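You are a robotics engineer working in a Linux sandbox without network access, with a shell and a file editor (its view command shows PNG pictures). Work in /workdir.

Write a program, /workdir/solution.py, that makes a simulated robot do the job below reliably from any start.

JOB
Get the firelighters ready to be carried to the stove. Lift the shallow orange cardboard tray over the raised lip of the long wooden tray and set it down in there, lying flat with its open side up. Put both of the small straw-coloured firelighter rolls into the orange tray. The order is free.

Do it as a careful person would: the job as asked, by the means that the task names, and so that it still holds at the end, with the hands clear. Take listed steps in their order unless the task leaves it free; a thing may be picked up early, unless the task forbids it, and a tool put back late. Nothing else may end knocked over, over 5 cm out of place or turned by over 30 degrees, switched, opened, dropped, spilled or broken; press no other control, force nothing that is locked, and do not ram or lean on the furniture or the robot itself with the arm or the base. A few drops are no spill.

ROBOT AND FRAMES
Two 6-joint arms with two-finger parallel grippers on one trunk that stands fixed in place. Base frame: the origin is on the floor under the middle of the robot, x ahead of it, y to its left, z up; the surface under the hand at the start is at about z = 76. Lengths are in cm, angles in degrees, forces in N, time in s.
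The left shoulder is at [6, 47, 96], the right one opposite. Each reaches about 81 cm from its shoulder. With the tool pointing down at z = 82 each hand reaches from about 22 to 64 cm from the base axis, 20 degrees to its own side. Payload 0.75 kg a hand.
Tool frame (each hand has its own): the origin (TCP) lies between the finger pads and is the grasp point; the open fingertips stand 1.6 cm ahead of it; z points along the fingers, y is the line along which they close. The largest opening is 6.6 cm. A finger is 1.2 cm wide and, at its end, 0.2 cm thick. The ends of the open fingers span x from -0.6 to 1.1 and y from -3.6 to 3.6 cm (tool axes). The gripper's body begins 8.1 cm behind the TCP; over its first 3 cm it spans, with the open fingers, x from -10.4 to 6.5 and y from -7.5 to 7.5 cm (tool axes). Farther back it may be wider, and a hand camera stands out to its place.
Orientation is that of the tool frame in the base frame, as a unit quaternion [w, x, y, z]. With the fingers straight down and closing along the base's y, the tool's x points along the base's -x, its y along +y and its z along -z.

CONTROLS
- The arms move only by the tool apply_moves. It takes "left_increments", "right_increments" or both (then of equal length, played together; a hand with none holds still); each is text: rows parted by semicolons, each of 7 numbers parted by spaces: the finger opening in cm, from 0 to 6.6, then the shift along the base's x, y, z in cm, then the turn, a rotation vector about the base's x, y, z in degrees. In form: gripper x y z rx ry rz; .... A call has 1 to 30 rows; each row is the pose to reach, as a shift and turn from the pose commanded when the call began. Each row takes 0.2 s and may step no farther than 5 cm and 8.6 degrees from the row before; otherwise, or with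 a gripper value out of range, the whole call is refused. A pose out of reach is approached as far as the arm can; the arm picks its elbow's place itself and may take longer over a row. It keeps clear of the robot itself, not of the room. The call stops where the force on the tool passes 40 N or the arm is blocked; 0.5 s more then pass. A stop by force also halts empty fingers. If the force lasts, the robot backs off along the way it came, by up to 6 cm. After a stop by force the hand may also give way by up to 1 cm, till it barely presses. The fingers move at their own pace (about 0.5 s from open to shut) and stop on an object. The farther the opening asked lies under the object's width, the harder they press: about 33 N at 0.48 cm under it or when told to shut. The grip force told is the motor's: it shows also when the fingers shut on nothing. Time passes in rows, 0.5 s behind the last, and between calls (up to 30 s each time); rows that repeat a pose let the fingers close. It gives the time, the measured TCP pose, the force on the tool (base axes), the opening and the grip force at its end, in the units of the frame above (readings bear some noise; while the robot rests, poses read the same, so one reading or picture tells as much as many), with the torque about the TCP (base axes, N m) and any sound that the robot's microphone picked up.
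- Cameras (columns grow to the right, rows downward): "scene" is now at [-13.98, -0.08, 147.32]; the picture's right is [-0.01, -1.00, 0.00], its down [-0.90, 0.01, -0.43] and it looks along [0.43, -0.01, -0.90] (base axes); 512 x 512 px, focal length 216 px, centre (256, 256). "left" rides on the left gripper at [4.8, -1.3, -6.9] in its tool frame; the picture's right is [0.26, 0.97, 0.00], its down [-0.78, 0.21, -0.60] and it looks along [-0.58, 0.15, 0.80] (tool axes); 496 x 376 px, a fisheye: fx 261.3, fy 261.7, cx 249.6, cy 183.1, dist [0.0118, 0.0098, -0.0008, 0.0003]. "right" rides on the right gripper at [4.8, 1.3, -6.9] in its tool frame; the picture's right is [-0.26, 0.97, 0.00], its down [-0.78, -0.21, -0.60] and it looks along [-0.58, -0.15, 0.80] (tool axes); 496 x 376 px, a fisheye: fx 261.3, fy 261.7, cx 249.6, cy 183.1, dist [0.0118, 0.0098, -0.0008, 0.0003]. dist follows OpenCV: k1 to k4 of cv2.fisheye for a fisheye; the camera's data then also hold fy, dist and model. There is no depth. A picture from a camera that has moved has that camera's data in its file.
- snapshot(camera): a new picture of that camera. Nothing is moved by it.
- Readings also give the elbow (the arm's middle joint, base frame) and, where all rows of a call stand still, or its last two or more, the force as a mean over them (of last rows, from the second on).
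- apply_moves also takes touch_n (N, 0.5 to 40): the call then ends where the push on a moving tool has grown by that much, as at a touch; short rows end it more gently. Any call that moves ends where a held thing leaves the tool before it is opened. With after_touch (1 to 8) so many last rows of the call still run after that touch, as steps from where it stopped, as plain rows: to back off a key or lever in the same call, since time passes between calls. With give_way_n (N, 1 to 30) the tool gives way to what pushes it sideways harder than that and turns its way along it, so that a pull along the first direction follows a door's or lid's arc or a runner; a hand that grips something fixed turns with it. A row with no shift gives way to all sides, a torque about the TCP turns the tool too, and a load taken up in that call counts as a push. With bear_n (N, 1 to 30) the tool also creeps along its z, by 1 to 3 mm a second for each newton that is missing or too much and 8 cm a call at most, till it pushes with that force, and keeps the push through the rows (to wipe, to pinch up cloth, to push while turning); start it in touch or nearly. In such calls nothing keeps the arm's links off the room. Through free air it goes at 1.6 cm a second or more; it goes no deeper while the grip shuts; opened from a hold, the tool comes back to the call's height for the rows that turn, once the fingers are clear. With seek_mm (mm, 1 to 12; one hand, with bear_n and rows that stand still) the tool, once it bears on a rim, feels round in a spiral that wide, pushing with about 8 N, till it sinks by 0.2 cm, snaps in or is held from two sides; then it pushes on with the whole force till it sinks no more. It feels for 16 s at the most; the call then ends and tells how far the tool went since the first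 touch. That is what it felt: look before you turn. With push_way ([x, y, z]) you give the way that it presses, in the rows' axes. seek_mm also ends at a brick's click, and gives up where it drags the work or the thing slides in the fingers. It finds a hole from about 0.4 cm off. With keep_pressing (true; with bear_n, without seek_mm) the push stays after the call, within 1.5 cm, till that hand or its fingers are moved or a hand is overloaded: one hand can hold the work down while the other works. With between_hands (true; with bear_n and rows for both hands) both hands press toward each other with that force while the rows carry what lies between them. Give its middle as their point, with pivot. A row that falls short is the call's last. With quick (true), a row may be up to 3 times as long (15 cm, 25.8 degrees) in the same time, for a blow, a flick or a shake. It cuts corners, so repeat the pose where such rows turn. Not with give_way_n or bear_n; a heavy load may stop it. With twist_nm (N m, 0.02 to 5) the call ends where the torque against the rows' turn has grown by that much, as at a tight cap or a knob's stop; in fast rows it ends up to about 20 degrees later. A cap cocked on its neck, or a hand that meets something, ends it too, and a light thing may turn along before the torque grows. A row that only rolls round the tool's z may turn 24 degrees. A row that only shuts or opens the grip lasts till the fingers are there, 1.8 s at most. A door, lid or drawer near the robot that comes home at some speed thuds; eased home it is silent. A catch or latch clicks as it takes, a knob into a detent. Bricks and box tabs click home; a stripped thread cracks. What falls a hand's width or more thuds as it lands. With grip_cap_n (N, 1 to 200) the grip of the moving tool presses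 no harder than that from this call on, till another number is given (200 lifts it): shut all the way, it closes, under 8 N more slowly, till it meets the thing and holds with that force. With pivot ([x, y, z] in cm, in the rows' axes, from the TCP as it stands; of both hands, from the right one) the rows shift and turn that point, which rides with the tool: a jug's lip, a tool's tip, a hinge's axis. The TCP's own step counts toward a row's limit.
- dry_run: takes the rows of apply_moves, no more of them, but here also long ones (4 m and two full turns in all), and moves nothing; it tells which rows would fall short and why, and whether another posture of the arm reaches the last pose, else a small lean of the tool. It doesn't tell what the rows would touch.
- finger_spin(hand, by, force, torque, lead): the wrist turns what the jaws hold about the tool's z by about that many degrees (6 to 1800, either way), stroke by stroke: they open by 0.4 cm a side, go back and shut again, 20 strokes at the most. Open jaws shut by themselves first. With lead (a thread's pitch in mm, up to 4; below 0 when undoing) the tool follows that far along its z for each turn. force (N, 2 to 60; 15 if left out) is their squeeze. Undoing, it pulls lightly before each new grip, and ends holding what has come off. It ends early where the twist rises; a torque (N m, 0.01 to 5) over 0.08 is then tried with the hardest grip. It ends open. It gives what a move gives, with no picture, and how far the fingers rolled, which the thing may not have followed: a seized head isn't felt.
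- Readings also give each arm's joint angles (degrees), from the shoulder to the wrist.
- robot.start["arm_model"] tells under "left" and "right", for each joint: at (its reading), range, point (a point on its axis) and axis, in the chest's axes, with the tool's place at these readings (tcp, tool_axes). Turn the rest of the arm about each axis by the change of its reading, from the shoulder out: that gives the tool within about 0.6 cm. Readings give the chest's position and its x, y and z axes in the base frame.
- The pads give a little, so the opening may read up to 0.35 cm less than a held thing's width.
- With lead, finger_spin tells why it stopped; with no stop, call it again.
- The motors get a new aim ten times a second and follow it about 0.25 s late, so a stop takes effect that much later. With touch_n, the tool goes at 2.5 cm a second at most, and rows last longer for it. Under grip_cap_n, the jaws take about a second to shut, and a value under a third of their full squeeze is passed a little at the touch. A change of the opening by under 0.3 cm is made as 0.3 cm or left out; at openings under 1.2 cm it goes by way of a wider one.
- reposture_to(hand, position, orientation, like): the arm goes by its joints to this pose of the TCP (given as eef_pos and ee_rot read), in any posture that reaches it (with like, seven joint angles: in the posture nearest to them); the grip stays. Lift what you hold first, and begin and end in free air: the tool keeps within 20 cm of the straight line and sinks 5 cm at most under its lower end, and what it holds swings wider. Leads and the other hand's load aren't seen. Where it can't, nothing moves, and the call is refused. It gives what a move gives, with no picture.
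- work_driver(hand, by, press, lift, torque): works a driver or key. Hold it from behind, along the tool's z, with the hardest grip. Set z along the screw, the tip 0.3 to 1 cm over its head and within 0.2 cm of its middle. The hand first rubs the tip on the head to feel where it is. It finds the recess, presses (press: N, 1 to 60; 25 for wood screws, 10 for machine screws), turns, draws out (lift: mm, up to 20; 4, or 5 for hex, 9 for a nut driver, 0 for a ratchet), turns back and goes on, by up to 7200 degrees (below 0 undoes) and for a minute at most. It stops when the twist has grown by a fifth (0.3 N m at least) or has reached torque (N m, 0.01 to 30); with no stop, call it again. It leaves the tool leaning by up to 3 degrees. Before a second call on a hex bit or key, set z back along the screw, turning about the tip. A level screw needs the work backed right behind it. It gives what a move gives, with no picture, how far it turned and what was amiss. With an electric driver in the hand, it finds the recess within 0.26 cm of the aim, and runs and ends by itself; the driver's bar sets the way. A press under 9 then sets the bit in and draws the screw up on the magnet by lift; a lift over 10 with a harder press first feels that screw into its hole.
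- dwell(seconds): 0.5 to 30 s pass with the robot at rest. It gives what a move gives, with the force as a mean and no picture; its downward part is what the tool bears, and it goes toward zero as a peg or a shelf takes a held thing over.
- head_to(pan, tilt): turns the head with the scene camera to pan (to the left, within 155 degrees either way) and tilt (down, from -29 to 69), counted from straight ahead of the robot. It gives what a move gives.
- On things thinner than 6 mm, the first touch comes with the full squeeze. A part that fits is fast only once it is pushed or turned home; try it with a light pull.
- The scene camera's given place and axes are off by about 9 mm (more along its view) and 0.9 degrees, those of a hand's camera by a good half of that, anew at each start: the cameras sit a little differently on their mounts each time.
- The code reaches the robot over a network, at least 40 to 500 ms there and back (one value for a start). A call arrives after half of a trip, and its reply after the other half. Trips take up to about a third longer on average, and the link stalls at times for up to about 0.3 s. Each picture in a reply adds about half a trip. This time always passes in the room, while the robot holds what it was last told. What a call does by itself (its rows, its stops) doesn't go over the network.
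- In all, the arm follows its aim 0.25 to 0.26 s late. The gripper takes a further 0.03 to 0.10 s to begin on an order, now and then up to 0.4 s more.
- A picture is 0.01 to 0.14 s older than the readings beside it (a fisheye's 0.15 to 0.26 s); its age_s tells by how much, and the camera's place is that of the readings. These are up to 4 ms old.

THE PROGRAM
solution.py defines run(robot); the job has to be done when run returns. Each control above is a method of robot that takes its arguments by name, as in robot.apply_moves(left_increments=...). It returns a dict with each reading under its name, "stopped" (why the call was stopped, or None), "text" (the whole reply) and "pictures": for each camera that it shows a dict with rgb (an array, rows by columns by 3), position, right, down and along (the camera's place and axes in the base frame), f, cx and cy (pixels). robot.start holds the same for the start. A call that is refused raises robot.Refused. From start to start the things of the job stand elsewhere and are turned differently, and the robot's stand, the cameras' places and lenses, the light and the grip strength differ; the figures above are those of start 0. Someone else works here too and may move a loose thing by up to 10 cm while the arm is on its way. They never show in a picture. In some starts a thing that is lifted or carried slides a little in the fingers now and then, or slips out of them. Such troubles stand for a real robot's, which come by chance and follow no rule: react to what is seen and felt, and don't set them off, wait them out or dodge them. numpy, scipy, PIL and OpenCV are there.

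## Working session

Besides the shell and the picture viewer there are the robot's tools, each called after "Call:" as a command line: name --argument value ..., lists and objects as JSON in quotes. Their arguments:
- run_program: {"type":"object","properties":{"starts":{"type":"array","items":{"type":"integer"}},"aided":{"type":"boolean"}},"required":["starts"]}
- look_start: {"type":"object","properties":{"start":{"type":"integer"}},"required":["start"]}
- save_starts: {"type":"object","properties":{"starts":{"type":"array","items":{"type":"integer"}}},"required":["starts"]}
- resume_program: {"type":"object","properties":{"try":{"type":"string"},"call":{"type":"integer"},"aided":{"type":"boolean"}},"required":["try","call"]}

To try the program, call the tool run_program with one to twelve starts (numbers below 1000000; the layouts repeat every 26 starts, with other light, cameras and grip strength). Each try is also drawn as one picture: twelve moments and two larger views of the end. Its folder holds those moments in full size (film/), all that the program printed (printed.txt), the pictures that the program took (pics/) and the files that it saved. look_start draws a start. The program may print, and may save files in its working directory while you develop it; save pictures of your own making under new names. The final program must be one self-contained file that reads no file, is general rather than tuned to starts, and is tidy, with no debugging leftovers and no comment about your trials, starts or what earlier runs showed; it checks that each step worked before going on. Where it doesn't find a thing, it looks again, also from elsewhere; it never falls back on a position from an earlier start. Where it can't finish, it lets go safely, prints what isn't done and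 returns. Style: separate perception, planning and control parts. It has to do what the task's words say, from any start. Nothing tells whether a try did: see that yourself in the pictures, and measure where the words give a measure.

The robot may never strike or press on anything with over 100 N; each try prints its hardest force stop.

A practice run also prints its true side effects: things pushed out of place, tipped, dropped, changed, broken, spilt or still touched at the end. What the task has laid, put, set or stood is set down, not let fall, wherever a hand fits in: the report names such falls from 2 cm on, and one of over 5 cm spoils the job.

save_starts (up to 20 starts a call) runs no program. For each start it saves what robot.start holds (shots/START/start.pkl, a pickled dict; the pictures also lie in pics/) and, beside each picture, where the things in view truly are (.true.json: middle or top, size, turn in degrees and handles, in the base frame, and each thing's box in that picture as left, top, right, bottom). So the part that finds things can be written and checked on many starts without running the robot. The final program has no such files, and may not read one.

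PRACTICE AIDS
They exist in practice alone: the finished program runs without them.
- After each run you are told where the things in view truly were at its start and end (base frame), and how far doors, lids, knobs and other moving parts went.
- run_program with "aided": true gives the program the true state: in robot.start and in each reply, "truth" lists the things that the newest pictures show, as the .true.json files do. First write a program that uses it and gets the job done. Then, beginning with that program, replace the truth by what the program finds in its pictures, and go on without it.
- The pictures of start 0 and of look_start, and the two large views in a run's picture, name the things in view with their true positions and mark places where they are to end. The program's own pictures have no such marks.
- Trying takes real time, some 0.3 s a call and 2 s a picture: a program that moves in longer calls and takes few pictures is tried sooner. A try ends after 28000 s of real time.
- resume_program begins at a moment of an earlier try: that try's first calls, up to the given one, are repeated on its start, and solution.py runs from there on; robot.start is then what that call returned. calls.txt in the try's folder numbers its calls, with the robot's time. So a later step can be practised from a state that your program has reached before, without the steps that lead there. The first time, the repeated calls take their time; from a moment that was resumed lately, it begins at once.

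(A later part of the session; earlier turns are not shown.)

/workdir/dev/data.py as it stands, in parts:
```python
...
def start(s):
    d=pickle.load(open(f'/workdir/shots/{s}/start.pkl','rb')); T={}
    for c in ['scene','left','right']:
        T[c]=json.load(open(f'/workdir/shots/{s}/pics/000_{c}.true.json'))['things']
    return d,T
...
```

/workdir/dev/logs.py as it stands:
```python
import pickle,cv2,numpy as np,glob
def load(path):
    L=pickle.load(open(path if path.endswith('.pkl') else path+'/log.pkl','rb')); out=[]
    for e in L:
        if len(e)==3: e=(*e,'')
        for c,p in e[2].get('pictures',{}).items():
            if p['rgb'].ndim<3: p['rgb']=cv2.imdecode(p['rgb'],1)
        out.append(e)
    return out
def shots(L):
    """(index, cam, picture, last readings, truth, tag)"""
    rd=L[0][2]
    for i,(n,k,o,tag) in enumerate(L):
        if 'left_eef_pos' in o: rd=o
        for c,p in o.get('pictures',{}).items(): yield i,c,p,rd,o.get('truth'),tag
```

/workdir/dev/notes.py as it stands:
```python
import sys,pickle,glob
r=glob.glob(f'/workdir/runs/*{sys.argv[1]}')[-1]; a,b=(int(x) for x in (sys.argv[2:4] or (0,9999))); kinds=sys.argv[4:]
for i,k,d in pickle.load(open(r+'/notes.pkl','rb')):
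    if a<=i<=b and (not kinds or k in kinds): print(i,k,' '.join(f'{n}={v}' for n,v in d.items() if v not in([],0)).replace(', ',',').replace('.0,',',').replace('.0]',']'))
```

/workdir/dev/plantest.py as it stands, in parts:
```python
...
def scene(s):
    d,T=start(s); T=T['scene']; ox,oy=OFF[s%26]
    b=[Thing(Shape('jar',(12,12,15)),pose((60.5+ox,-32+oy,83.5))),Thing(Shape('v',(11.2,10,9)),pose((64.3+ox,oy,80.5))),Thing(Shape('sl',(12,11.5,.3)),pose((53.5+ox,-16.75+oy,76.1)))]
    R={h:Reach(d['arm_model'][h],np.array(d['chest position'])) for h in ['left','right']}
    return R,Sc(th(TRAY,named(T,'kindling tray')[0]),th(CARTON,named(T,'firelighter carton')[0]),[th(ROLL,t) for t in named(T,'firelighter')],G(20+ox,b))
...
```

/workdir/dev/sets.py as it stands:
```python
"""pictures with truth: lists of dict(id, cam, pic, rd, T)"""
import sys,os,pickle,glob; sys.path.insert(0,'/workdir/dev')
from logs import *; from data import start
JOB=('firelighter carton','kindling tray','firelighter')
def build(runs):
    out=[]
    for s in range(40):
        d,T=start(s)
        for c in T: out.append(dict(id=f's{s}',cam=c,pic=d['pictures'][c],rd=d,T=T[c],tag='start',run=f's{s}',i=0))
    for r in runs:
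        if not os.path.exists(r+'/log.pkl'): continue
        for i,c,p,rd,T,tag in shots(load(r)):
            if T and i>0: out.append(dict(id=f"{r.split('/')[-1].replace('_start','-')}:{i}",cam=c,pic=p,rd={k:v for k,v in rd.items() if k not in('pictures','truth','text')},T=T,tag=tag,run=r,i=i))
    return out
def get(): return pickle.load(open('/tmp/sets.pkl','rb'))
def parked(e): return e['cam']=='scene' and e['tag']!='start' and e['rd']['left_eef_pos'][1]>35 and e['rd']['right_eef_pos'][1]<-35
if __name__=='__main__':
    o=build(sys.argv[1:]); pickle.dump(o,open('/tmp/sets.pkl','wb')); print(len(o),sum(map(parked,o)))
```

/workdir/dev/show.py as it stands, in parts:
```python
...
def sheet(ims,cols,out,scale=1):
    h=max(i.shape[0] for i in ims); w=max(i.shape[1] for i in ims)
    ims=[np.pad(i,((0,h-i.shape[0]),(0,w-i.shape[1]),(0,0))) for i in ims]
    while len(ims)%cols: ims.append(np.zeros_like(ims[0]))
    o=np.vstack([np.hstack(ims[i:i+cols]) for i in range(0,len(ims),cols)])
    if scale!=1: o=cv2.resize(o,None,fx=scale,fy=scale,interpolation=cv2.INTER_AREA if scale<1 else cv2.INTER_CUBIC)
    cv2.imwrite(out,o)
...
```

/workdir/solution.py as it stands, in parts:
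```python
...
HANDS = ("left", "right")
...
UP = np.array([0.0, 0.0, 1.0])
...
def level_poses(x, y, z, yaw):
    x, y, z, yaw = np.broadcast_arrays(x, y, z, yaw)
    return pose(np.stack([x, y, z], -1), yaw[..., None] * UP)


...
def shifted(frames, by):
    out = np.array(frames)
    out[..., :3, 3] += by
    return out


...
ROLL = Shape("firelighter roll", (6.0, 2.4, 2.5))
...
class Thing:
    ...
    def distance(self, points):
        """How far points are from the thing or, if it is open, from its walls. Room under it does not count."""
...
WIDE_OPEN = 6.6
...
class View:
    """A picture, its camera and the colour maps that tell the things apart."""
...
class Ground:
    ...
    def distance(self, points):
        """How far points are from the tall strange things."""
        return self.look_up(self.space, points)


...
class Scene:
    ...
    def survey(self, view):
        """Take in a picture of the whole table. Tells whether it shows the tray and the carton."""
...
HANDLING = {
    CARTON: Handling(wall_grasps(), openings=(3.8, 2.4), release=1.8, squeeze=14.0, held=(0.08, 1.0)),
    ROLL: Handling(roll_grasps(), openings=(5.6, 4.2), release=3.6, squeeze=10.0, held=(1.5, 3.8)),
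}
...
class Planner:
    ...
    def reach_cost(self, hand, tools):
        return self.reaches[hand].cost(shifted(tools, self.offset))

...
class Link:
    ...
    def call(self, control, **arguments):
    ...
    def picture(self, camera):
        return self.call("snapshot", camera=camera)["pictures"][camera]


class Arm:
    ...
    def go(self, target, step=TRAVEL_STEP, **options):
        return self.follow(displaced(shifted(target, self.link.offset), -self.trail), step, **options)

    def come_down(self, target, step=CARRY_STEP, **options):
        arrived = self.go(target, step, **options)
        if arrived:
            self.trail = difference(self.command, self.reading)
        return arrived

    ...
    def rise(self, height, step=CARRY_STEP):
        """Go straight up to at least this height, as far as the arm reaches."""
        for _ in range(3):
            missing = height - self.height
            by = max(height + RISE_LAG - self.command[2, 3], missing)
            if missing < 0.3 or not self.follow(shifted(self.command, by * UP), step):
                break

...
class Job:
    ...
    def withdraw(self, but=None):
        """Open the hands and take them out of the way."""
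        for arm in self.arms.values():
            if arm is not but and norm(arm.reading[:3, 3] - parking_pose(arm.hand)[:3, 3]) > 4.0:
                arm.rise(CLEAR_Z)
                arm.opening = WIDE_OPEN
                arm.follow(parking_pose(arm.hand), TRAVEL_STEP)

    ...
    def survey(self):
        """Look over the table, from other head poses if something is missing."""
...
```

Call:
run_program --starts '[0,4,9,19]' --aided true

```text
start 0: the program ran to its end; ended at 159 s after 116 calls; force stops 0; side effects: none; picture: runs/008_start0/film.png
truly, at the start (base frame, cm): firelighter carton middle [37.9, -13.1, 77.0], turned 138.0 degrees; kindling tray middle [43.9, 15.3, 78.5], turned 73.0 degrees; firelighter middle [25.7, -3.2, 77.3], turned -114.0 degrees; firelighter middle [27.4, 7.5, 77.3], turned 9.0 degrees; photo slide middle [50.0, -13.5, 76.1], turned -90.0 degrees; photo slide middle [50.0, -20.0, 76.1], turned -89.0 degrees; money jar lid middle [59.9, -32.0, 89.8], turned to -0.0 degrees (shut 0.0, open 110.0); photo slide middle [57.0, -13.5, 76.1], turned -92.0 degrees; money jar zero button middle [63.0, -32.0, 90.9], slid to -0.0 (shut 0.0, open 0.2); photo slide middle [57.0, -20.0, 76.1], turned -87.0 degrees; battery tester button middle [52.0, 38.0, 78.4], slid to -0.0 (shut 0.0, open 0.2); counting money jar middle [60.5, -32.0, 83.0], turned -90.0 degrees; slide viewer switch middle [66.9, 2.5, 84.9], turned to -0.0 degrees (shut 0.0, open 24.0); slide viewer middle [64.3, 0.0, 80.2], turned 90.0 degrees; coin middle [49.0, -41.0, 76.1], turned -30.0 degrees; battery tester middle [54.0, 40.0, 77.3], turned -90.0 degrees
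truly, at the end (base frame, cm): firelighter carton middle [44.4, 15.3, 77.8], turned -105.0 degrees; kindling tray middle [43.9, 15.3, 78.5], turned 73.0 degrees; firelighter middle [45.4, 18.1, 78.5], turned 165.0 degrees; firelighter middle [43.8, 12.4, 78.5], turned -15.0 degrees; tin of metal polish middle [31.0, -59.0, 77.1], turned -90.0 degrees; coin middle [49.0, -41.0, 76.1], turned -30.0 degrees; battery tester button middle [52.0, 38.0, 78.4], slid to -0.0 (shut 0.0, open 0.2); coin middle [49.5, -44.6, 76.1], turned -30.0 degrees; coin middle [48.5, -48.2, 76.1], turned -30.0 degrees; money jar lid middle [59.9, -32.0, 89.8], turned to -0.0 degrees (shut 0.0, open 110.0); battery tester middle [54.0, 40.0, 77.3], turned -90.0 degrees; coin middle [53.0, -41.0, 76.1], turned -30.0 degrees; coin middle [53.8, -44.6, 76.1], turned -30.0 degrees; coin middle [52.9, -48.2, 76.1], turned -30.0 degrees; money jar zero button middle [63.0, -32.0, 90.9], slid to -0.0 (shut 0.0, open 0.2); photo slide middle [50.0, -20.0, 76.1], turned -89.0 degrees
truly, parts that move: money jar lid turns from 0 (shut) to 110 (open) degrees: -0 at the start, -0 to -0 on the way, -0 at the end; money jar zero button slides from 0 (shut) to 2 (open) mm: -0 at the start, -0 to -0 on the way, -0 at the end; battery tester button slides from 0 (shut) to 2 (open) mm: -0 at the start, -0 to -0 on the way, -0 at the end; slide viewer switch turns from 0 (shut) to 24 (open) degrees: -0 at the start, -0 to -0 on the way, -0 at the end; music box lid turns from 0 (shut) to 95 (open) degrees: -0 at the start, -0 to -0 on the way, -0 at the end
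Done: the orange tray lies in the wooden tray with both rolls in it.

start 4: the program ran to its end; ended at 340 s after 190 calls; force stops 0; side effects: none; picture: runs/008_start4/film.png
truly, at the start (base frame, cm): firelighter carton middle [44.7, -14.3, 77.0], turned 177.0 degrees; kindling tray middle [48.7, 12.5, 78.5], turned -90.0 degrees; firelighter middle [27.9, -9.9, 77.3], turned -176.0 degrees; firelighter middle [35.7, 17.4, 77.3], turned 105.0 degrees; photo slide middle [55.0, -18.5, 76.1], turned -90.0 degrees; photo slide middle [55.0, -25.0, 76.1], turned -89.0 degrees; money jar lid middle [64.9, -37.0, 89.8], turned to -0.0 degrees (shut 0.0, open 110.0); photo slide middle [62.0, -18.5, 76.1], turned -92.0 degrees; photo slide middle [62.0, -25.0, 76.1], turned -87.0 degrees
truly, at the end (base frame, cm): firelighter carton middle [49.2, 12.3, 77.8], turned 97.0 degrees; kindling tray middle [48.7, 12.5, 78.5], turned -90.0 degrees; firelighter middle [48.6, 15.3, 78.5], turned 7.0 degrees; firelighter middle [35.7, 17.4, 77.3], turned 105.0 degrees; tin of metal polish middle [36.0, -64.0, 77.1], turned -90.0 degrees; coin middle [54.0, -46.0, 76.1], turned -30.0 degrees; battery tester button middle [57.0, 33.0, 78.4], slid to -0.0 (shut 0.0, open 0.2); coin middle [54.6, -49.6, 76.1], turned -30.0 degrees; coin middle [53.6, -53.2, 76.1], turned -30.0 degrees; lantern crank middle [38.0, 71.1, 79.4], turned to 0.0 degrees (shut 0.0, open 360.0); money jar lid middle [64.9, -37.0, 89.8], turned to -0.0 degrees (shut 0.0, open 110.0); photo slide middle [55.0, -25.0, 76.1], turned -89.0 degrees; battery tester middle [59.0, 35.0, 77.3], turned -90.0 degrees; coin middle [58.1, -46.0, 76.1], turned -30.0 degrees
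truly, parts that move: money jar lid turns from 0 (shut) to 110 (open) degrees: -0 at the start, -0 to -0 on the way, -0 at the end; battery tester button slides from 0 (shut) to 2 (open) mm: -0 at the start, -0 to -0 on the way, -0 at the end; lantern crank turns from 0 (shut) to 360 (open) degrees: 0 at the start, 0 to 0 on the way, 0 at the end; slide viewer switch turns from 0 (shut) to 24 (open) degrees: -0 at the start, -0 to -0 on the way, -0 at the end; money jar zero button slides from 0 (shut) to 2 (open) mm: -0 at the start, -0 to -0 on the way, -0 at the end; lighter trigger slides from 0 (shut) to 4 (open) mm: -0 at the start, -0 to -0 on the way, -0 at the end; nutcracker lever turns from 0 (shut) to 61 (open) degrees: -0 at the start, -0 to -0 on the way, -0 at the end
Looking again: the orange tray is not where it was expected
Looking again: the hand does not get over the firelighter roll
Looking again: the firelighter roll needs another grasp
Looking again: the firelighter roll is not where it was expected
Looking again: the firelighter roll is not where it was expected
Looking again: the firelighter roll is not where it was expected
Looking again: the firelighter roll is not where it was expected
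Not done: 1 of the rolls not in the orange tray

start 9: the program ran to its end; ended at 292 s after 180 calls; force stops 0; side effects: none; picture: runs/008_start9/film.png
truly, at the start (base frame, cm): firelighter carton middle [50.5, -15.6, 77.0], turned -80.0 degrees; kindling tray middle [44.4, 15.8, 78.5], turned 89.0 degrees; firelighter middle [31.1, -11.4, 77.3], turned -142.0 degrees; firelighter middle [31.1, 5.4, 77.3], turned -54.0 degrees; photo slide middle [55.0, -28.5, 76.1], turned -90.0 degrees; photo slide middle [55.0, -35.0, 76.1], turned -89.0 degrees; photo slide middle [62.0, -28.5, 76.1], turned -92.0 degrees; battery tester button middle [57.0, 23.0, 78.4], slid to -0.0 (shut 0.0, open 0.2); photo slide middle [62.0, -35.0, 76.1], turned -87.0 degrees; slide viewer switch middle [71.9, -12.5, 84.9], turned to -0.0 degrees (shut 0.0, open 24.0); slide viewer middle [69.3, -15.0, 80.2], turned 90.0 degrees; battery tester middle [59.0, 25.0, 77.3], turned -90.0 degrees; money jar lid middle [64.9, -47.0, 89.8], turned to -0.0 degrees (shut 0.0, open 110.0); rechargeable battery middle [66.0, 17.0, 76.7], turned 180.0 degrees; counting money jar middle [65.5, -47.0, 83.0], turned -90.0 degrees
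truly, at the end (base frame, cm): firelighter carton middle [44.1, 16.2, 77.8], turned 93.0 degrees; kindling tray middle [43.4, 16.2, 78.5], turned 92.0 degrees; firelighter middle [44.7, 13.5, 78.5], turned 3.0 degrees; firelighter middle [44.2, 19.2, 78.5], turned 1.0 degrees; lantern crank middle [38.0, 61.0, 79.4], turned to 0.0 degrees (shut 0.0, open 360.0); wind-up lantern middle [38.0, 68.0, 86.9], turned -90.0 degrees; photo slide middle [55.0, -35.0, 76.1], turned -89.0 degrees; nutcracker lever middle [60.0, 56.3, 92.8], turned to -0.0 degrees (shut 0.0, open 61.0); photo slide middle [55.0, -28.5, 76.1], turned -90.0 degrees; battery tester button middle [56.7, 24.1, 78.4], slid to -0.0 (shut 0.0, open 0.2); money jar lid middle [64.9, -47.0, 89.8], turned to -0.0 degrees (shut 0.0, open 110.0); coin middle [54.0, -56.0, 76.1], turned -30.0 degrees; battery tester middle [58.6, 26.1, 77.3], turned -89.0 degrees
truly, parts that move: battery tester button slides from 0 (shut) to 2 (open) mm: -0 at the start, -0 to -0 on the way, -0 at the end; slide viewer switch turns from 0 (shut) to 24 (open) degrees: -0 at the start, -0 to -0 on the way, -0 at the end; money jar lid turns from 0 (shut) to 110 (open) degrees: -0 at the start, -0 to -0 on the way, -0 at the end; lantern crank turns from 0 (shut) to 360 (open) degrees: 0 at the start, 0 to 0 on the way, 0 at the end; lantern switch turns from 0 (shut) to 24 (open) degrees: -0 at the start, -0 to -0 on the way, -0 at the end; nutcracker lever turns from 0 (shut) to 61 (open) degrees: -0 at the start, -0 to -0 on the way, -0 at the end; lighter trigger slides from 0 (shut) to 4 (open) mm: -0 at the start, -0 to -0 on the way, -0 at the end
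Looking again: the hand does not get over the firelighter roll
Looking again: the fingers did not get the firelighter roll
Looking again: the orange tray is not where it was expected
Looking again: the fingers did not get the firelighter roll
Looking again: the orange tray is not where it was expected
Done: the orange tray lies in the wooden tray with both rolls in it.

start 19: the program ran to its end; ended at 172 s after 107 calls; force stops 0; side effects: none; picture: runs/008_start19/film.png
truly, at the start (base frame, cm): firelighter carton middle [55.0, 0.8, 77.0], turned -40.0 degrees; kindling tray middle [46.7, 21.8, 78.5], turned -177.0 degrees; firelighter middle [41.7, -15.7, 77.3], turned -179.0 degrees; firelighter middle [43.3, 2.2, 77.3], turned -90.0 degrees
truly, at the end (base frame, cm): firelighter carton middle [46.0, 21.2, 77.8], turned 1.0 degrees; kindling tray middle [46.7, 21.8, 78.5], turned -177.0 degrees; firelighter middle [43.1, 20.4, 78.5], turned -90.0 degrees; firelighter middle [48.2, 21.0, 78.5], turned -90.0 degrees; tin of metal polish middle [46.0, -64.0, 77.1], turned -90.0 degrees
truly, parts that move: battery tester button slides from 0 (shut) to 2 (open) mm: -0 at the start, -0 to -0 on the way, -0 at the end; slide viewer switch turns from 0 (shut) to 24 (open) degrees: -0 at the start, -0 to -0 on the way, -0 at the end; money jar lid turns from 0 (shut) to 110 (open) degrees: -0 at the start, -0 to -0 on the way, -0 at the end; money jar zero button slides from 0 (shut) to 2 (open) mm: -0 at the start, -0 to -0 on the way, -0 at the end
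Done: the orange tray lies in the wooden tray with both rolls in it.
```

```bash
cd /workdir && python dev/notes.py 008_start4 0 999 plan roll aim settled carton | sed 's/ offset=/ o=/' | cut -c1-175 | awk '$1>50' | head -48; python dev/events.py runs/008_start4 runs/008_start9 | cut -c1-200
```

```text
104 carton o=[-1.3,-1.8] seen=([49.9,14.3,77.9],99,3) was=([50.1,14.6,77.8],90,0) fit=[1.2,1,3]
106 plan o=[-1.6,-2.1] hand=left thing=firelighter roll at=([37.2,18.4,77.2],120,0) to=([51.3,17.7,78.4],-171,0) into=orange tray cost=1.6 opening=5.6 lean=11
109 roll o=[-1.6,-2.1] seen=([36.3,19.4,77.2],124,0) was=([37.2,18.4,77.2],120,0) f=[([30.5,13.5],[0.83,0.07,8.64,2.66,0.19,0.16,0.14]),([31,19.3],[0.51,0.06,7.2,2.65,0.17,0.8
111 roll o=[-2.5,-1.1] seen=([37.9,18.9,77.2],102,0) was=([37.2,18.4,77.2],124,0) f=[([33,18.4],[0.55,0.07,5.11,2.65,0.23,0.47,0.12]),([37.9,18.9],[0.67,0.1,6.37,1.6,0.22,0.16
111 aim o=[-1.8,-0.7] v=[1,0.8,0.1,-0.2,-0.1,-22]
113 roll o=[-1.8,-0.7] seen=([37.7,18,77.2],100,0) was=([37.2,18.4,77.2],102,0) f=[([37.7,18],[1,0.12,6.35,1.87,0.31,0.15,0.18])]
113 aim o=[-1.2,-1.1] v=[0.8,-0.5,0.8,-0.9,-0.8,-2.4]
115 roll o=[-1.2,-1.1] seen=([37.2,18.3,77.2],101,0) was=([37.2,18.4,77.2],100,0) f=[([37.2,18.3],[1,0.11,6.7,1.9,0.32,0.16,0.16])]
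115 aim o=[-1.2,-1.2] v=[0.6,-0.5,0.6,-0.7,-0.9,0.8]
117 roll o=[-1.2,-1.2] seen=([37,17.4,77.2],93,0) was=([37.2,18.4,77.2],101,0) f=[([37,17.4],[1,0.12,8.78,2.4,0.32,0.12,0.16]),([36.7,10.5],[0.1,0.06,6.97,3.3,0.4,0.08,0.15])]
117 aim o=[-1.5,-2.2] v=[-0.2,-0.9,-0,0.2,-0.2,-7.3]
120 plan o=[-1.5,-2.2] hand=left thing=firelighter roll at=([37.2,18.4,77.2],93,0) to=([51.8,11.8,78.4],8,0) into=orange tray cost=2.1 opening=5.6 lean=11
123 roll o=[-1.5,-2.2] seen=([36,20.5,77.2],114,0) was=([37.2,18.4,77.2],93,0) f=[([31.4,9.5],[0.47,0.06,7.13,2.92,0.37,0.43,0.15]),([36,20.5],[0.57,0.07,8.59,3.03,0.32,0.12,0
125 plan o=[-2.7,-0.1] hand=left thing=firelighter roll at=([29.6,-8.8,77.2],15,0) to=([51,17.6,78.4],-172,0) into=orange tray cost=1.7 opening=5.6 lean=9
129 roll o=[-2.7,-0.1] seen=([31,-9.8,77.2],-179,0) was=([29.6,-8.8,77.2],15,0) f=[([31,-9.8],[0.88,0.07,6.02,2.53,0.09,0.19,0.18])]
131 roll o=[-1.3,-1.1] seen=([28.9,-8.9,77.2],-174,0) was=([29.6,-8.8,77.2],1,0) f=[([28.9,-8.9],[1,0.13,6.89,2.08,0.12,0.27,0.2]),([31,-0.1],[0.12,0.04,6.44,2.9,0.34,0.38,0.1
131 aim o=[-1.9,-1.2] v=[-0.7,-0.6,0.4,-0.9,0.1,5.4]
133 roll o=[-1.9,-1.2] seen=([29.7,-8.7,77.2],-174,0) was=([29.6,-8.8,77.2],6,0) f=[([29.7,-8.7],[1,0.12,6.89,2.11,0.13,0.29,0.19])]
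133 aim o=[-1.8,-1.1] v=[0.1,0.2,0.3,-0,-0.3,0.6]
135 settled o=[-1.8,-1.1] v=-0.3
141 carton o=[-1.8,-1.1] seen=([50.5,13.5,77.9],100,2) was=([51.4,14.7,77.8],98,0) fit=[5.7,0.9,2,2.7,0.9,2]
143 carton o=[-2.7,-2.3] seen=([51.6,14.8,77.9],100,1) was=([51.4,14.7,77.8],100,0) fit=[0.6,1,1]
150 carton o=[-2.6,-2.3] seen=([51.3,14.2,77.9],99,4) was=([51.4,14.7,77.8],100,0) fit=[0.8,1,4]
152 plan o=[-2.7,-2.7] hand=left thing=firelighter roll at=([37.2,18.4,77.2],114,0) to=([52,11.6,78.4],96,0) into=orange tray cost=4.1 opening=5.6 lean=11
155 roll o=[-2.7,-2.7] seen=([30.3,18.7,77.2],58,0) was=([37.2,18.4,77.2],114,0) f=[([30.5,13.8],[0.59,0.06,5.98,2.7,0.21,0.22,0.16]),([30.2,16.4],[0.1,0.05,8.44,3.33,0.3,0.4,
158 plan o=[-2.7,-2.7] hand=left thing=firelighter roll at=([24,-2.4,77.2],60,0) to=([52,10.8,78.4],-172,0) into=orange tray cost=8.7 opening=4.2 lean=27
161 roll o=[-2.7,-2.7] seen=None was=([24,-2.4,77.2],60,0)
164 plan o=[-2.7,-2.7] hand=left thing=firelighter roll at=([58,38,77.2],15,0) to=([52.1,11.3,78.4],6,0) into=orange tray cost=1.9 opening=5.6 lean=14
167 roll o=[-2.7,-2.7] seen=([57.9,37.9,77.2],-179,0) was=([58,38,77.2],15,0) f=[([56.8,34.6],[0.53,0.08,6.6,3.06,0.22,0.6,0.12]),([57.9,37.9],[0.89,0.13,6.05,2.88,0.09,0.26,0
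169 roll o=[-2.8,-2.8] seen=([57.3,36.9,77.2],103,0) was=([58,38,77.2],1,0) f=[([56.4,47.3],[0.69,0.07,5.93,2.8,0.42,0.24,0.14]),([57.3,36.9],[0.49,0.13,6.91,3.15,0.22,0.29,0.
169 aim o=[-3.4,-3.9] v=[-0.4,-1,0.2,-0.1,-0.2,-77.7]
171 roll o=[-3.4,-3.9] seen=([58.6,37.2,77.2],102,0) was=([58,38,77.2],-77,0) f=[([58.6,37.2],[0.53,0.18,6.12,3.13,0.1,0.23,0.23]),([59.4,42.5],[1,0.09,8.21,2.48,0.33,0.66,0.2
171 aim o=[-2.8,-4.7] v=[0.9,-0.9,0.2,0,-1.3,-0.9]
173 roll o=[-2.8,-4.7] seen=([58.3,36.9,77.2],125,0) was=([58,38,77.2],-78,0) f=[([58.3,36.9],[0.77,0.19,7.26,2.84,0.06,0.16,0.24])]
178 carton o=[-2.8,-4.7] seen=([51.3,16.7,77.5],99,4) was=([51.8,14.2,77.8],96,0) fit=[2.3,1,4]
182 carton o=[-3.3,-2.2] seen=([51.9,14.1,77.8],99,3) was=([51.9,14.2,77.8],99,0) fit=[1.4,1,3]
184 plan o=[-3.2,-2.2] hand=left thing=firelighter roll at=([61,22.9,78.4],66,0) to=([52.1,11.3,78.4],-172,0) into=orange tray cost=7.8 opening=4.2 lean=21
187 roll o=[-3.2,-2.2] seen=None was=([61,22.9,78.4],66,0) f=[([58.8,15.8],[0.1,0.07,8.13,1.86,0.46,0.19,0.1]),([69.8,18],[0.13,0.05,6.55,3.22,0.41,0.12,0.12])]
== runs/008_start4
   9 moved carton (array([ 44.7, -14.3,  77. ]), 177.0, 0) -> (array([ 38.7, -20.6,  77. ]), 178.0, 0) hands [ 23.9  38.2 103.5] [44.9 -9.6 81.8]
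   61 inhand carton was [ 0.3 -6.8  1.6 -0.2  0.7] now [ 0.3 -6.9  1.7 -0.3  0.9] gap 0.22 z 86.4 at [49.2 13.1 84.2]
   84 inhand carton was [ 0.3 -6.8  1.7 -0.3  1.1] now [ 0.3 -6.8  1.6 -0.3  0.9] gap 0.22 z 87.2 at [49.7 12.7 85. ]
   93 inhand carton was [ 0.3 -6.8  1.7 -0.3  0.9] now [ 0.2 -6.8  1.7 -0.3  1.1] gap 0.22 z 84.4 at [48.3 13.3 82. ]
   100 inhand carton was [ 0.3 -6.8  1.7 -0.3  1.1] now [ 0.3 -6.9  0.7 -0.2  0.6] gap 0.32 z 79.7 at [49.2 12.7 78.3]
   104 moved carton (array([49.2, 12.7, 78.3]), 97.0, 6) -> (array([49. , 12.7, 77.8]), 97.0, 0) hands [46.9 14.5 89. ] [ 23.8 -38.3 103.5]
   141 inhand ighter was None now [ 0.3  0.   0.3 -0.3  0.9] gap 2.32 z 87.8 at [48.8 16.1 87.5]
   150 moved ighter (array([48.5, 15. , 82. ]), 7.0, 9) -> (array([48.6, 15.3, 78.5]), 7.0, 0) hands [47.2 13.9 89.2] [ 23.8 -38.3 103.5]
== runs/008_start9
   38 inhand carton was [-2.5  6.6  1.7  0.   0.1] now [-1.5  6.   1.9  0.   0.2] gap 0.23 z 87.6 at [44.  15.1 86.1]
   67 moved ighter (array([46. , 17.7, 82. ]), 0.0, 6) -> (array([45.6, 18.2, 78.5]), -2.0, 0) hands [43.6 17.7 89. ] [ 23.9 -38.  103.6]
   126 moved ighter (array([31.6, -3.7, 80.5]), -89.0, 4) -> (array([31.2, -3.8, 77.3]), -88.0, 0) hands [ 23.9  38.  103.6] [ 24.2 -37.8 103.6]
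   149 moved carton (array([45.5, 15.2, 77.8]), 90.0, 0) -> (array([44.5, 15.6, 77.8]), 93.0, 0) hands [ 24.1  38.  103.1] [ 24.  -38.  103.6]
   149 moved g tray (array([44.4, 15.8, 78.5]), 89.0, 0) -> (array([43.4, 16.2, 78.5]), 92.0, 0) hands [ 24.1  38.  103.1] [ 24.  -38.  103.6]
   149 moved ighter (array([45.7, 18.2, 78.5]), -2.0, 0) -> (array([44.6, 18.6, 78.5]), 1.0, 0) hands [ 24.1  38.  103.1] [ 24.  -38.  103.6]
   178 moved ighter (array([45. , 12.6, 82.2]), 4.0, 3) -> (array([44.7, 13.5, 78.5]), 3.0, 0) hands [44.8 16.6 89. ] [ 24.  -38.  103.7]
```

```bash
cd /workdir && cat > dev/pics.py <<'E'
import sys,glob; sys.path.insert(0,'/workdir/dev')
from logs import *; from show import *
ims=[]
for spec in sys.argv[1:]:
    r,ii=spec.split(':'); L=load(glob.glob(f'/workdir/runs/*{r}')[-1]); ii=[int(x) for x in ii.split(',')]
    for i,c,p,rd,T,tag in shots(L):
        if i in ii: ims.append(lab(p['rgb'] if c!='scene' else cv2.resize(p['rgb'][110:298,132:380],(496,376),interpolation=cv2.INTER_CUBIC),f'{r[-3:]}:{i}'))
sheet(ims,4,'/workdir/v/a.png',.75)
E
python dev/pics.py 008_start4:109,111,113,117,123,155,167,171; python dev/notes.py 008_start9 68 165 plan roll aim settled lowered survey | sed 's/ offset=/ o=/; s/tray=.*packed=/packed=/; s/tsc.*spots/spots/' | cut -c1-200
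```

```text
69 survey o=[-1.3,-0.2] packed=[([46.6,18.8,78.4],176,0)] loose=[([55.8,23.6,78.4],89,0)] spots=[(0.073,[33,-10]),(0.045,[70,16]),(0.036,[58,26]),(0.036,[62,30])]
69 plan o=[-1.3,-0.2] hand=left thing=firelighter roll at=([55.8,23.6,78.4],89,0) to=([46.2,13.1,78.4],179,0) into=orange tray cost=4.2 opening=4.2 lean=11
72 roll o=[-1.3,-0.2] seen=([56.1,24.5,78.4],92,0) was=([55.8,23.6,78.4],89,0) f=[([56.1,24.5],[0.71,0.13,5.37,2.95,0.32,0.16,0.2]),([59.7,24.4],[0.3,0.13,7.75,3.29,0.15,0.14,0.2]),([62.1,29],[1,0.13,
74 roll o=[-1,0.6] seen=([58.1,24.5,78.4],-178,0) was=([55.8,23.6,78.4],92,0) f=[([56,23.9],[0.31,0.11,5.13,3.21,0.33,0.2,0.19]),([58.1,24.5],[0.79,0.12,7.93,2.95,0.33,0.23,0.19]),([61.7,28.2],[1,0.11
74 aim o=[1.2,1.5] v=[2.2,1.2,0.3,0,0.1,89.7]
76 roll o=[1.2,1.5] seen=([56.1,23.3,78.4],-179,0) was=([55.8,23.6,78.4],-178,0) f=[([53.2,22.4],[0.2,0.11,4.99,2.82,0.31,0.23,0.2]),([56.1,23.3],[0.62,0.13,7.4,3.07,0.2,0.22,0.23])]
76 aim o=[1.5,1.1] v=[0.9,-0.6,2,-0.4,-0.4,-0.1]
78 roll o=[1.5,1.1] seen=([57.1,22.8,78.4],52,0) was=([55.8,23.6,78.4],-179,0) f=[([53,23.1],[0.49,0.12,6.08,2.93,0.31,0.22,0.21]),([57.1,22.8],[0.51,0.12,6.03,3.14,0.21,0.15,0.21]),([61.2,25.1],[0.24
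78 aim o=[2.7,0.3] v=[1.2,-1,0.5,0.1,-0.2,49.8]
80 roll o=[2.7,0.3] seen=([56.5,23.3,78.4],135,0) was=([55.8,23.6,78.4],-128,0) f=[([52.4,23.3],[0.43,0.18,5.34,3.16,0.31,0.19,0.28]),([54.5,24.3],[0.25,0.13,7.84,3.32,0.29,0.12,0.27]),([56.5,23.3],[0
80 aim o=[3.4,-0] v=[0.1,-0.5,-2.3,-2.1,1.7,83]
83 survey o=[3.4,-0] packed=[([46.6,18.8,78.4],177,0)] loose=[([55.8,23.6,78.4],-45,0)] spots=[(0.073,[33,-10]),(0.045,[70,16]),(0.04,[62,30]),(0.035,[58,26])]
83 plan o=[3.4,-0] hand=left thing=firelighter roll at=([55.8,23.6,78.4],-45,0) to=([46.3,12.6,78.4],1,0) into=orange tray cost=5.1 opening=4.2 lean=17
86 roll o=[3.4,-0] seen=([55.4,24,78.4],145,0) was=([55.8,23.6,78.4],-45,0) f=[([52.9,24.3],[0.27,0.12,7.26,3.16,0.23,0.84,0.2]),([55.4,24],[0.34,0.13,7.48,3.26,0.15,0.3,0.19]),([57.4,28.6],[1,0.11,7.
88 roll o=[3,0.4] seen=([55.4,23.7,78.4],151,0) was=([55.8,23.6,78.4],-35,0) f=[([53,24],[0.26,0.11,6.28,3,0.31,0.9,0.2]),([55.4,23.7],[0.41,0.13,7.54,3.21,0.23,0.34,0.21]),([57.9,28.2],[0.86,0.07,6.9
88 aim o=[2.6,0.5] v=[-0.3,-0,0.1,-0.1,0.1,5.8]
90 roll o=[2.6,0.5] seen=([56,23.6,78.4],154,0) was=([55.8,23.6,78.4],-29,0) f=[([52.6,23.9],[0.12,0.11,5.37,3.04,0.32,0.74,0.19]),([56,23.6],[0.47,0.11,7.93,3.17,0.23,0.2,0.2])]
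90 aim o=[2.8,0.4] v=[0.5,0,1.5,-0.2,-1.2,2.3]
94 settled o=[2.8,0.4] v=0.3
99 survey o=[2.8,0.4] packed=[([46.7,18.8,78.4],177,0)] loose=[([32.8,-10.4,77.2],30,0)] spots=[(0.072,[33,-10]),(0.047,[70,16]),(0.045,[61,30]),(0.04,[58,26])]
103 survey o=[2.8,0.4] packed=[([46.7,18.8,78.4],176,0)] loose=[([32.8,-10.4,77.2],30,0)] spots=[(0.072,[33,-10]),(0.046,[61,30]),(0.044,[70,16]),(0.035,[58,26])]
107 survey o=[-0.9,-0.1] packed=[([46.7,18.9,78.4],176,0)] loose=[([32.8,-10.4,77.2],30,0)] spots=[(0.07,[33,-10]),(0.045,[61,30]),(0.042,[70,16]),(0.04,[58,26])]
107 plan o=[-0.9,-0.1] hand=right thing=firelighter roll at=([32.8,-10.4,77.2],30,0) to=([32.5,-3,77.2],90,0) into=None cost=3.5 opening=5.6
110 roll o=[-0.9,-0.1] seen=([31.9,-11.7,77.2],-148,0) was=([32.8,-10.4,77.2],30,0) f=[([31.9,-11.7],[1,0.17,6.59,1.93,0.32,0.14,0.22])]
112 roll o=[-1.8,-1.4] seen=([33.3,-10.3,77.2],-149,0) was=([32.8,-10.4,77.2],32,0) f=[([33.3,-10.3],[0.96,0.16,6.9,2.11,0.4,0.15,0.16])]
112 aim o=[-1.3,-1.3] v=[0.6,0.1,0,0.1,-0.2,-0]
113 settled o=[-1.3,-1.3] v=-0.1
122 lowered o=[-1.3,-1.3] v=0.2
126 survey o=[-1.3,-1.3] packed=[([46.6,18.9,78.4],176,0)] loose=[([32.4,-1.6,77.2],60,0)] spots=[(0.072,[32,-2]),(0.044,[61,30]),(0.042,[70,16]),(0.039,[58,26])]
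130 survey o=[-0.8,-0.1] packed=[([46.6,18.9,78.4],177,0)] loose=[([55.8,23.7,78.4],88,0)] spots=[(0.07,[32,-2]),(0.054,[62,30]),(0.043,[70,16]),(0.041,[58,26])]
130 plan o=[-0.8,-0.1] hand=left thing=firelighter roll at=([55.8,23.7,78.4],88,0) to=([46.3,13.1,78.4],-180,0) into=orange tray cost=4.4 opening=4.2 lean=11
133 roll o=[-0.8,-0.1] seen=([54.6,24.7,78.4],87,0) was=([55.8,23.7,78.4],88,0) f=[([54.6,24.7],[0.6,0.11,4.93,2.81,0.33,0.16,0.19]),([58.1,29.5],[1,0.08,8.94,1.97,0.31,0.22,0.2]),([59.1,24.9],[0.57,0
135 roll o=[-2,0.9] seen=([57.9,24.7,78.4],-168,0) was=([55.8,23.7,78.4],87,0) f=[([55.9,23.6],[0.48,0.1,4.74,2.82,0.33,0.2,0.17]),([59.3,28.6],[1,0.09,8.88,1.84,0.31,0.25,0.2]),([57.9,24.7],[0.97,0.1
135 aim o=[0.1,1.8] v=[2.8,-0.3,0.5,-0.7,-0.5,-74.3]
137 roll o=[0.1,1.8] seen=([57.9,22.6,78.4],150,0) was=([55.8,23.7,78.4],12,0) f=[([55.4,23.2],[0.37,0.16,6.14,3.24,0.3,0.2,0.29]),([58.7,27],[1,0.1,7.11,2.45,0.28,0.63,0.32]),([57.9,22.6],[0.32,0.2,7
137 aim o=[2.3,0.7] v=[1.9,-1.8,0.1,-1.1,0.7,-42.8]
140 roll o=[2.3,0.7] seen=([56.9,23.1,78.4],138,0) was=([55.8,23.7,78.4],-30,0) f=[([56.9,23.1],[0.33,0.21,6.71,3.27,0.27,0.11,0.37]),([57.5,25.6],[0.17,0.14,8.26,3.38,0.28,0.1,0.34]),([60.5,23.6],[0.
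140 aim o=[3.4,0.1] v=[1,-0.9,0,-0.7,0.4,-10.2]
142 roll o=[3.4,0.1] seen=([55.5,23.7,78.4],139,0) was=([55.8,23.7,78.4],-42,0) f=[([55.5,23.7],[0.38,0.2,7.49,3.23,0.28,0.12,0.31]),([59.2,23.9],[1,0.13,8.31,2.8,0.26,0.11,0.32]),([59.4,24.8],[0.9,0.
142 aim o=[3.1,0] v=[-0.2,-0,0,-0.1,0.5,1.8]
144 settled o=[3.1,0] v=0.3
149 survey o=[3.1,0] packed=[([45.4,19.4,78.4],-179,0)] loose=[([32.4,-3.2,77.2],90,0)] spots=[(0.069,[32,-3]),(0.046,[70,16]),(0.032,[62,31]),(0.025,[27,-1])]
153 survey o=[3.1,0] packed=[([45.5,19.3,78.4],-179,0)] loose=[([32.4,-1.6,77.2],60,0)] spots=[(0.07,[32,-2]),(0.041,[70,16]),(0.031,[62,31]),(0.024,[27,-8])]
157 survey o=[-0.9,-0.3] packed=[([45.5,19.4,78.4],180,0)] loose=[([32.4,-3.2,77.2],90,0)] spots=[(0.068,[32,-3]),(0.045,[70,16]),(0.032,[62,31]),(0.024,[27,-7])]
157 plan o=[-0.9,-0.3] hand=left thing=firelighter roll at=([32.4,-3.2,77.2],90,0) to=([45.6,13.6,78.4],-176,0) into=orange tray cost=1.3 opening=5.6 lean=7
160 roll o=[-0.9,-0.3] seen=([32.3,-2.6,77.2],87,0) was=([32.4,-3.2,77.2],90,0) f=[([32.3,-2.6],[1,0.13,6.43,1.91,0.31,0.17,0.17])]
162 roll o=[-1,0.3] seen=([32.5,-3.5,77.2],88,0) was=([32.4,-3.2,77.2],87,0) f=[([32.5,-3.5],[0.98,0.09,6.36,1.79,0.33,0.15,0.15])]
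162 aim o=[-0.9,0] v=[0.3,-0.9,0.4,-0.5,-0.8,0.7]
164 roll o=[-0.9,0] seen=([32.4,-3.2,77.2],88,0) was=([32.4,-3.2,77.2],88,0) f=[([32.4,-3.2],[1,0.08,6.58,1.98,0.33,0.14,0.14])]
164 aim o=[-0.9,0] v=[-0.1,0.2,0.1,-0.1,0.3,1.3]
```

View /workdir/v/a.png

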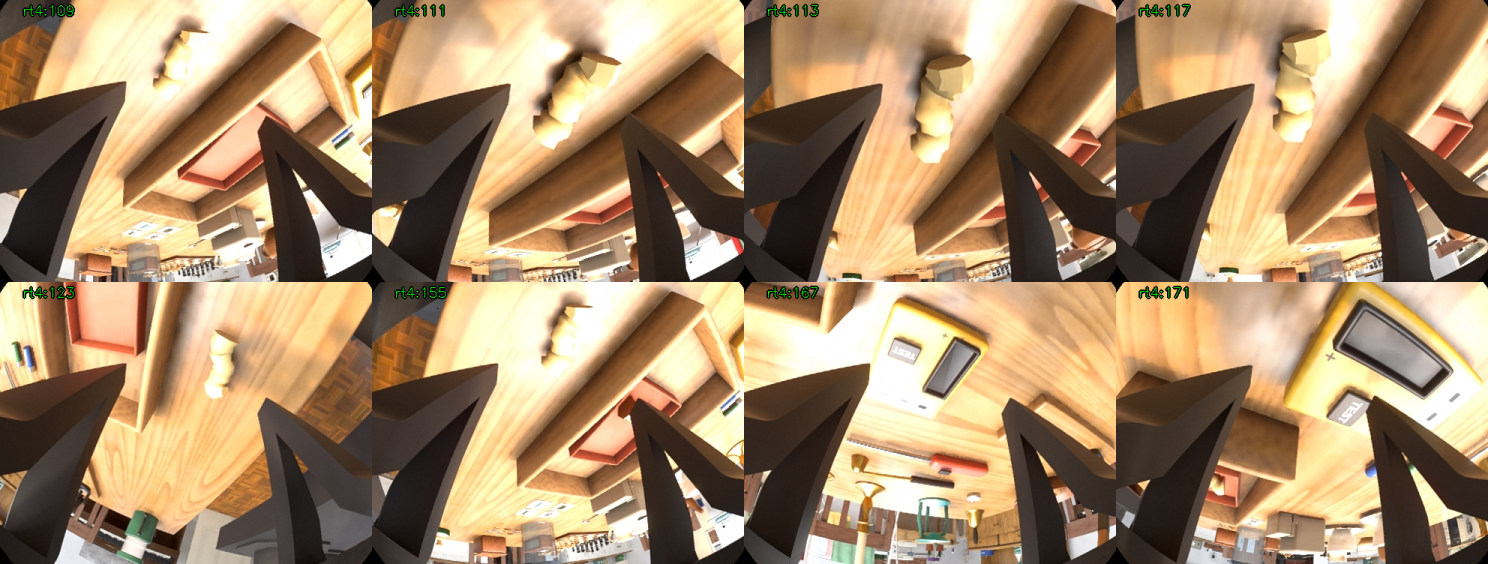

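```bash
cd /workdir/dev && python - <<'E'
from lib import *
D=get(); o={}
for e in D:
    if e['tag']=='start':
        r=e['pic']['rgb']; m=(r[...,0]>140)&(r[...,0].astype(int)>=r[...,2]); o.setdefault(e['id'],{})[e['cam']]=(np.mean(r[...,0][m]>250),np.mean(r[...,1][m]>245))
for c in('left','right','scene'): print(c,[(k,'%.2f/%.2f'%v[c]) for k,v in sorted(o.items(),key=lambda kv:-kv[1][c][0])[:9]],'median %.2f'%np.median([v[c][0] for v in o.values()]))
E
cd .. && cat > dev/probe2.py <<'E'


def run(robot):
    rng = np.random.default_rng(int(robot.start['left_eef_pos'][0] * 100))
    job = Job(robot); job.withdraw(); job.link.call('head_to', pan=0, tilt=55)
    r = job.link.call('snapshot', camera='scene'); job.scene.survey(View(r['pictures']['scene']))
    T = {}
    for t in r['truth'] + robot.start['truth']: T.setdefault(t['name'], []).append(t)
    v = job.scene.tray
    tester = (T.get('battery tester') or [None])[0]
    targets = [(t['centre'], t['yaw'], (9, 5.5, 3.3)) for t in T['firelighter'][:2]]
    if tester:
        c = np.array(tester['centre'])
        targets += [(c + [-2, 2, 0], 0, (9, 5.8)), (c + [1, -2, 0], 70, (9, 5.8)), (c + [10, -8, 0], 90, (9, 5.8))]
    for c, yaw, heights in targets:
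        th = Thing(ROLL, level_poses(c[0], c[1], 77.25, yaw + rng.uniform(-20, 20)))
        G = HANDLING[ROLL].grasps; P = job.planner
        costs = {h: G.costs + P.reach_cost(h, th.pose @ G.poses) + rng.uniform(0, .5, len(G.costs)) + 3 * (h == 'right') * (c[1] > -3) for h in HANDS}
        h = min(costs, key=lambda h: costs[h].min()); arm = job.arms[h]
        if not np.isfinite(costs[h].min()): continue
        job.withdraw(but=arm); arm.rise(89); g = th.pose @ G.poses[costs[h].argmin()]
        arm.opening = WIDE_OPEN; arm.go(shifted(g, 12 * UP))
        for z in heights:
            if z < 4 and v.distance(th.centre) < 6: z = 5.2
            arm.come_down(shifted(g, [*rng.uniform(-.8, .8, 2), z])); job.link.picture(h); arm.opening = 5.6
    job.withdraw()
E
cat src/[1-5]*.py dev/probe2.py dev/logtail.py > solution.py
```

```text
left [('s32', '0.72/0.29'), ('s4', '0.68/0.30'), ('s10', '0.68/0.23'), ('s15', '0.64/0.24'), ('s27', '0.59/0.11'), ('s21', '0.57/0.10'), ('s34', '0.55/0.12'), ('s14', '0.55/0.32'), ('s25', '0.52/0.07')] median 0.20
right [('s35', '0.67/0.29'), ('s1', '0.60/0.21'), ('s12', '0.60/0.12'), ('s17', '0.59/0.16'), ('s27', '0.54/0.12'), ('s19', '0.53/0.36'), ('s11', '0.52/0.23'), ('s5', '0.50/0.13'), ('s25', '0.39/0.07')] median 0.11
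scene [('s39', '0.41/0.20'), ('s32', '0.27/0.09'), ('s4', '0.21/0.07'), ('s16', '0.21/0.07'), ('s5', '0.19/0.07'), ('s30', '0.16/0.06'), ('s19', '0.16/0.10'), ('s38', '0.16/0.04'), ('s22', '0.15/0.00')] median 0.06
```

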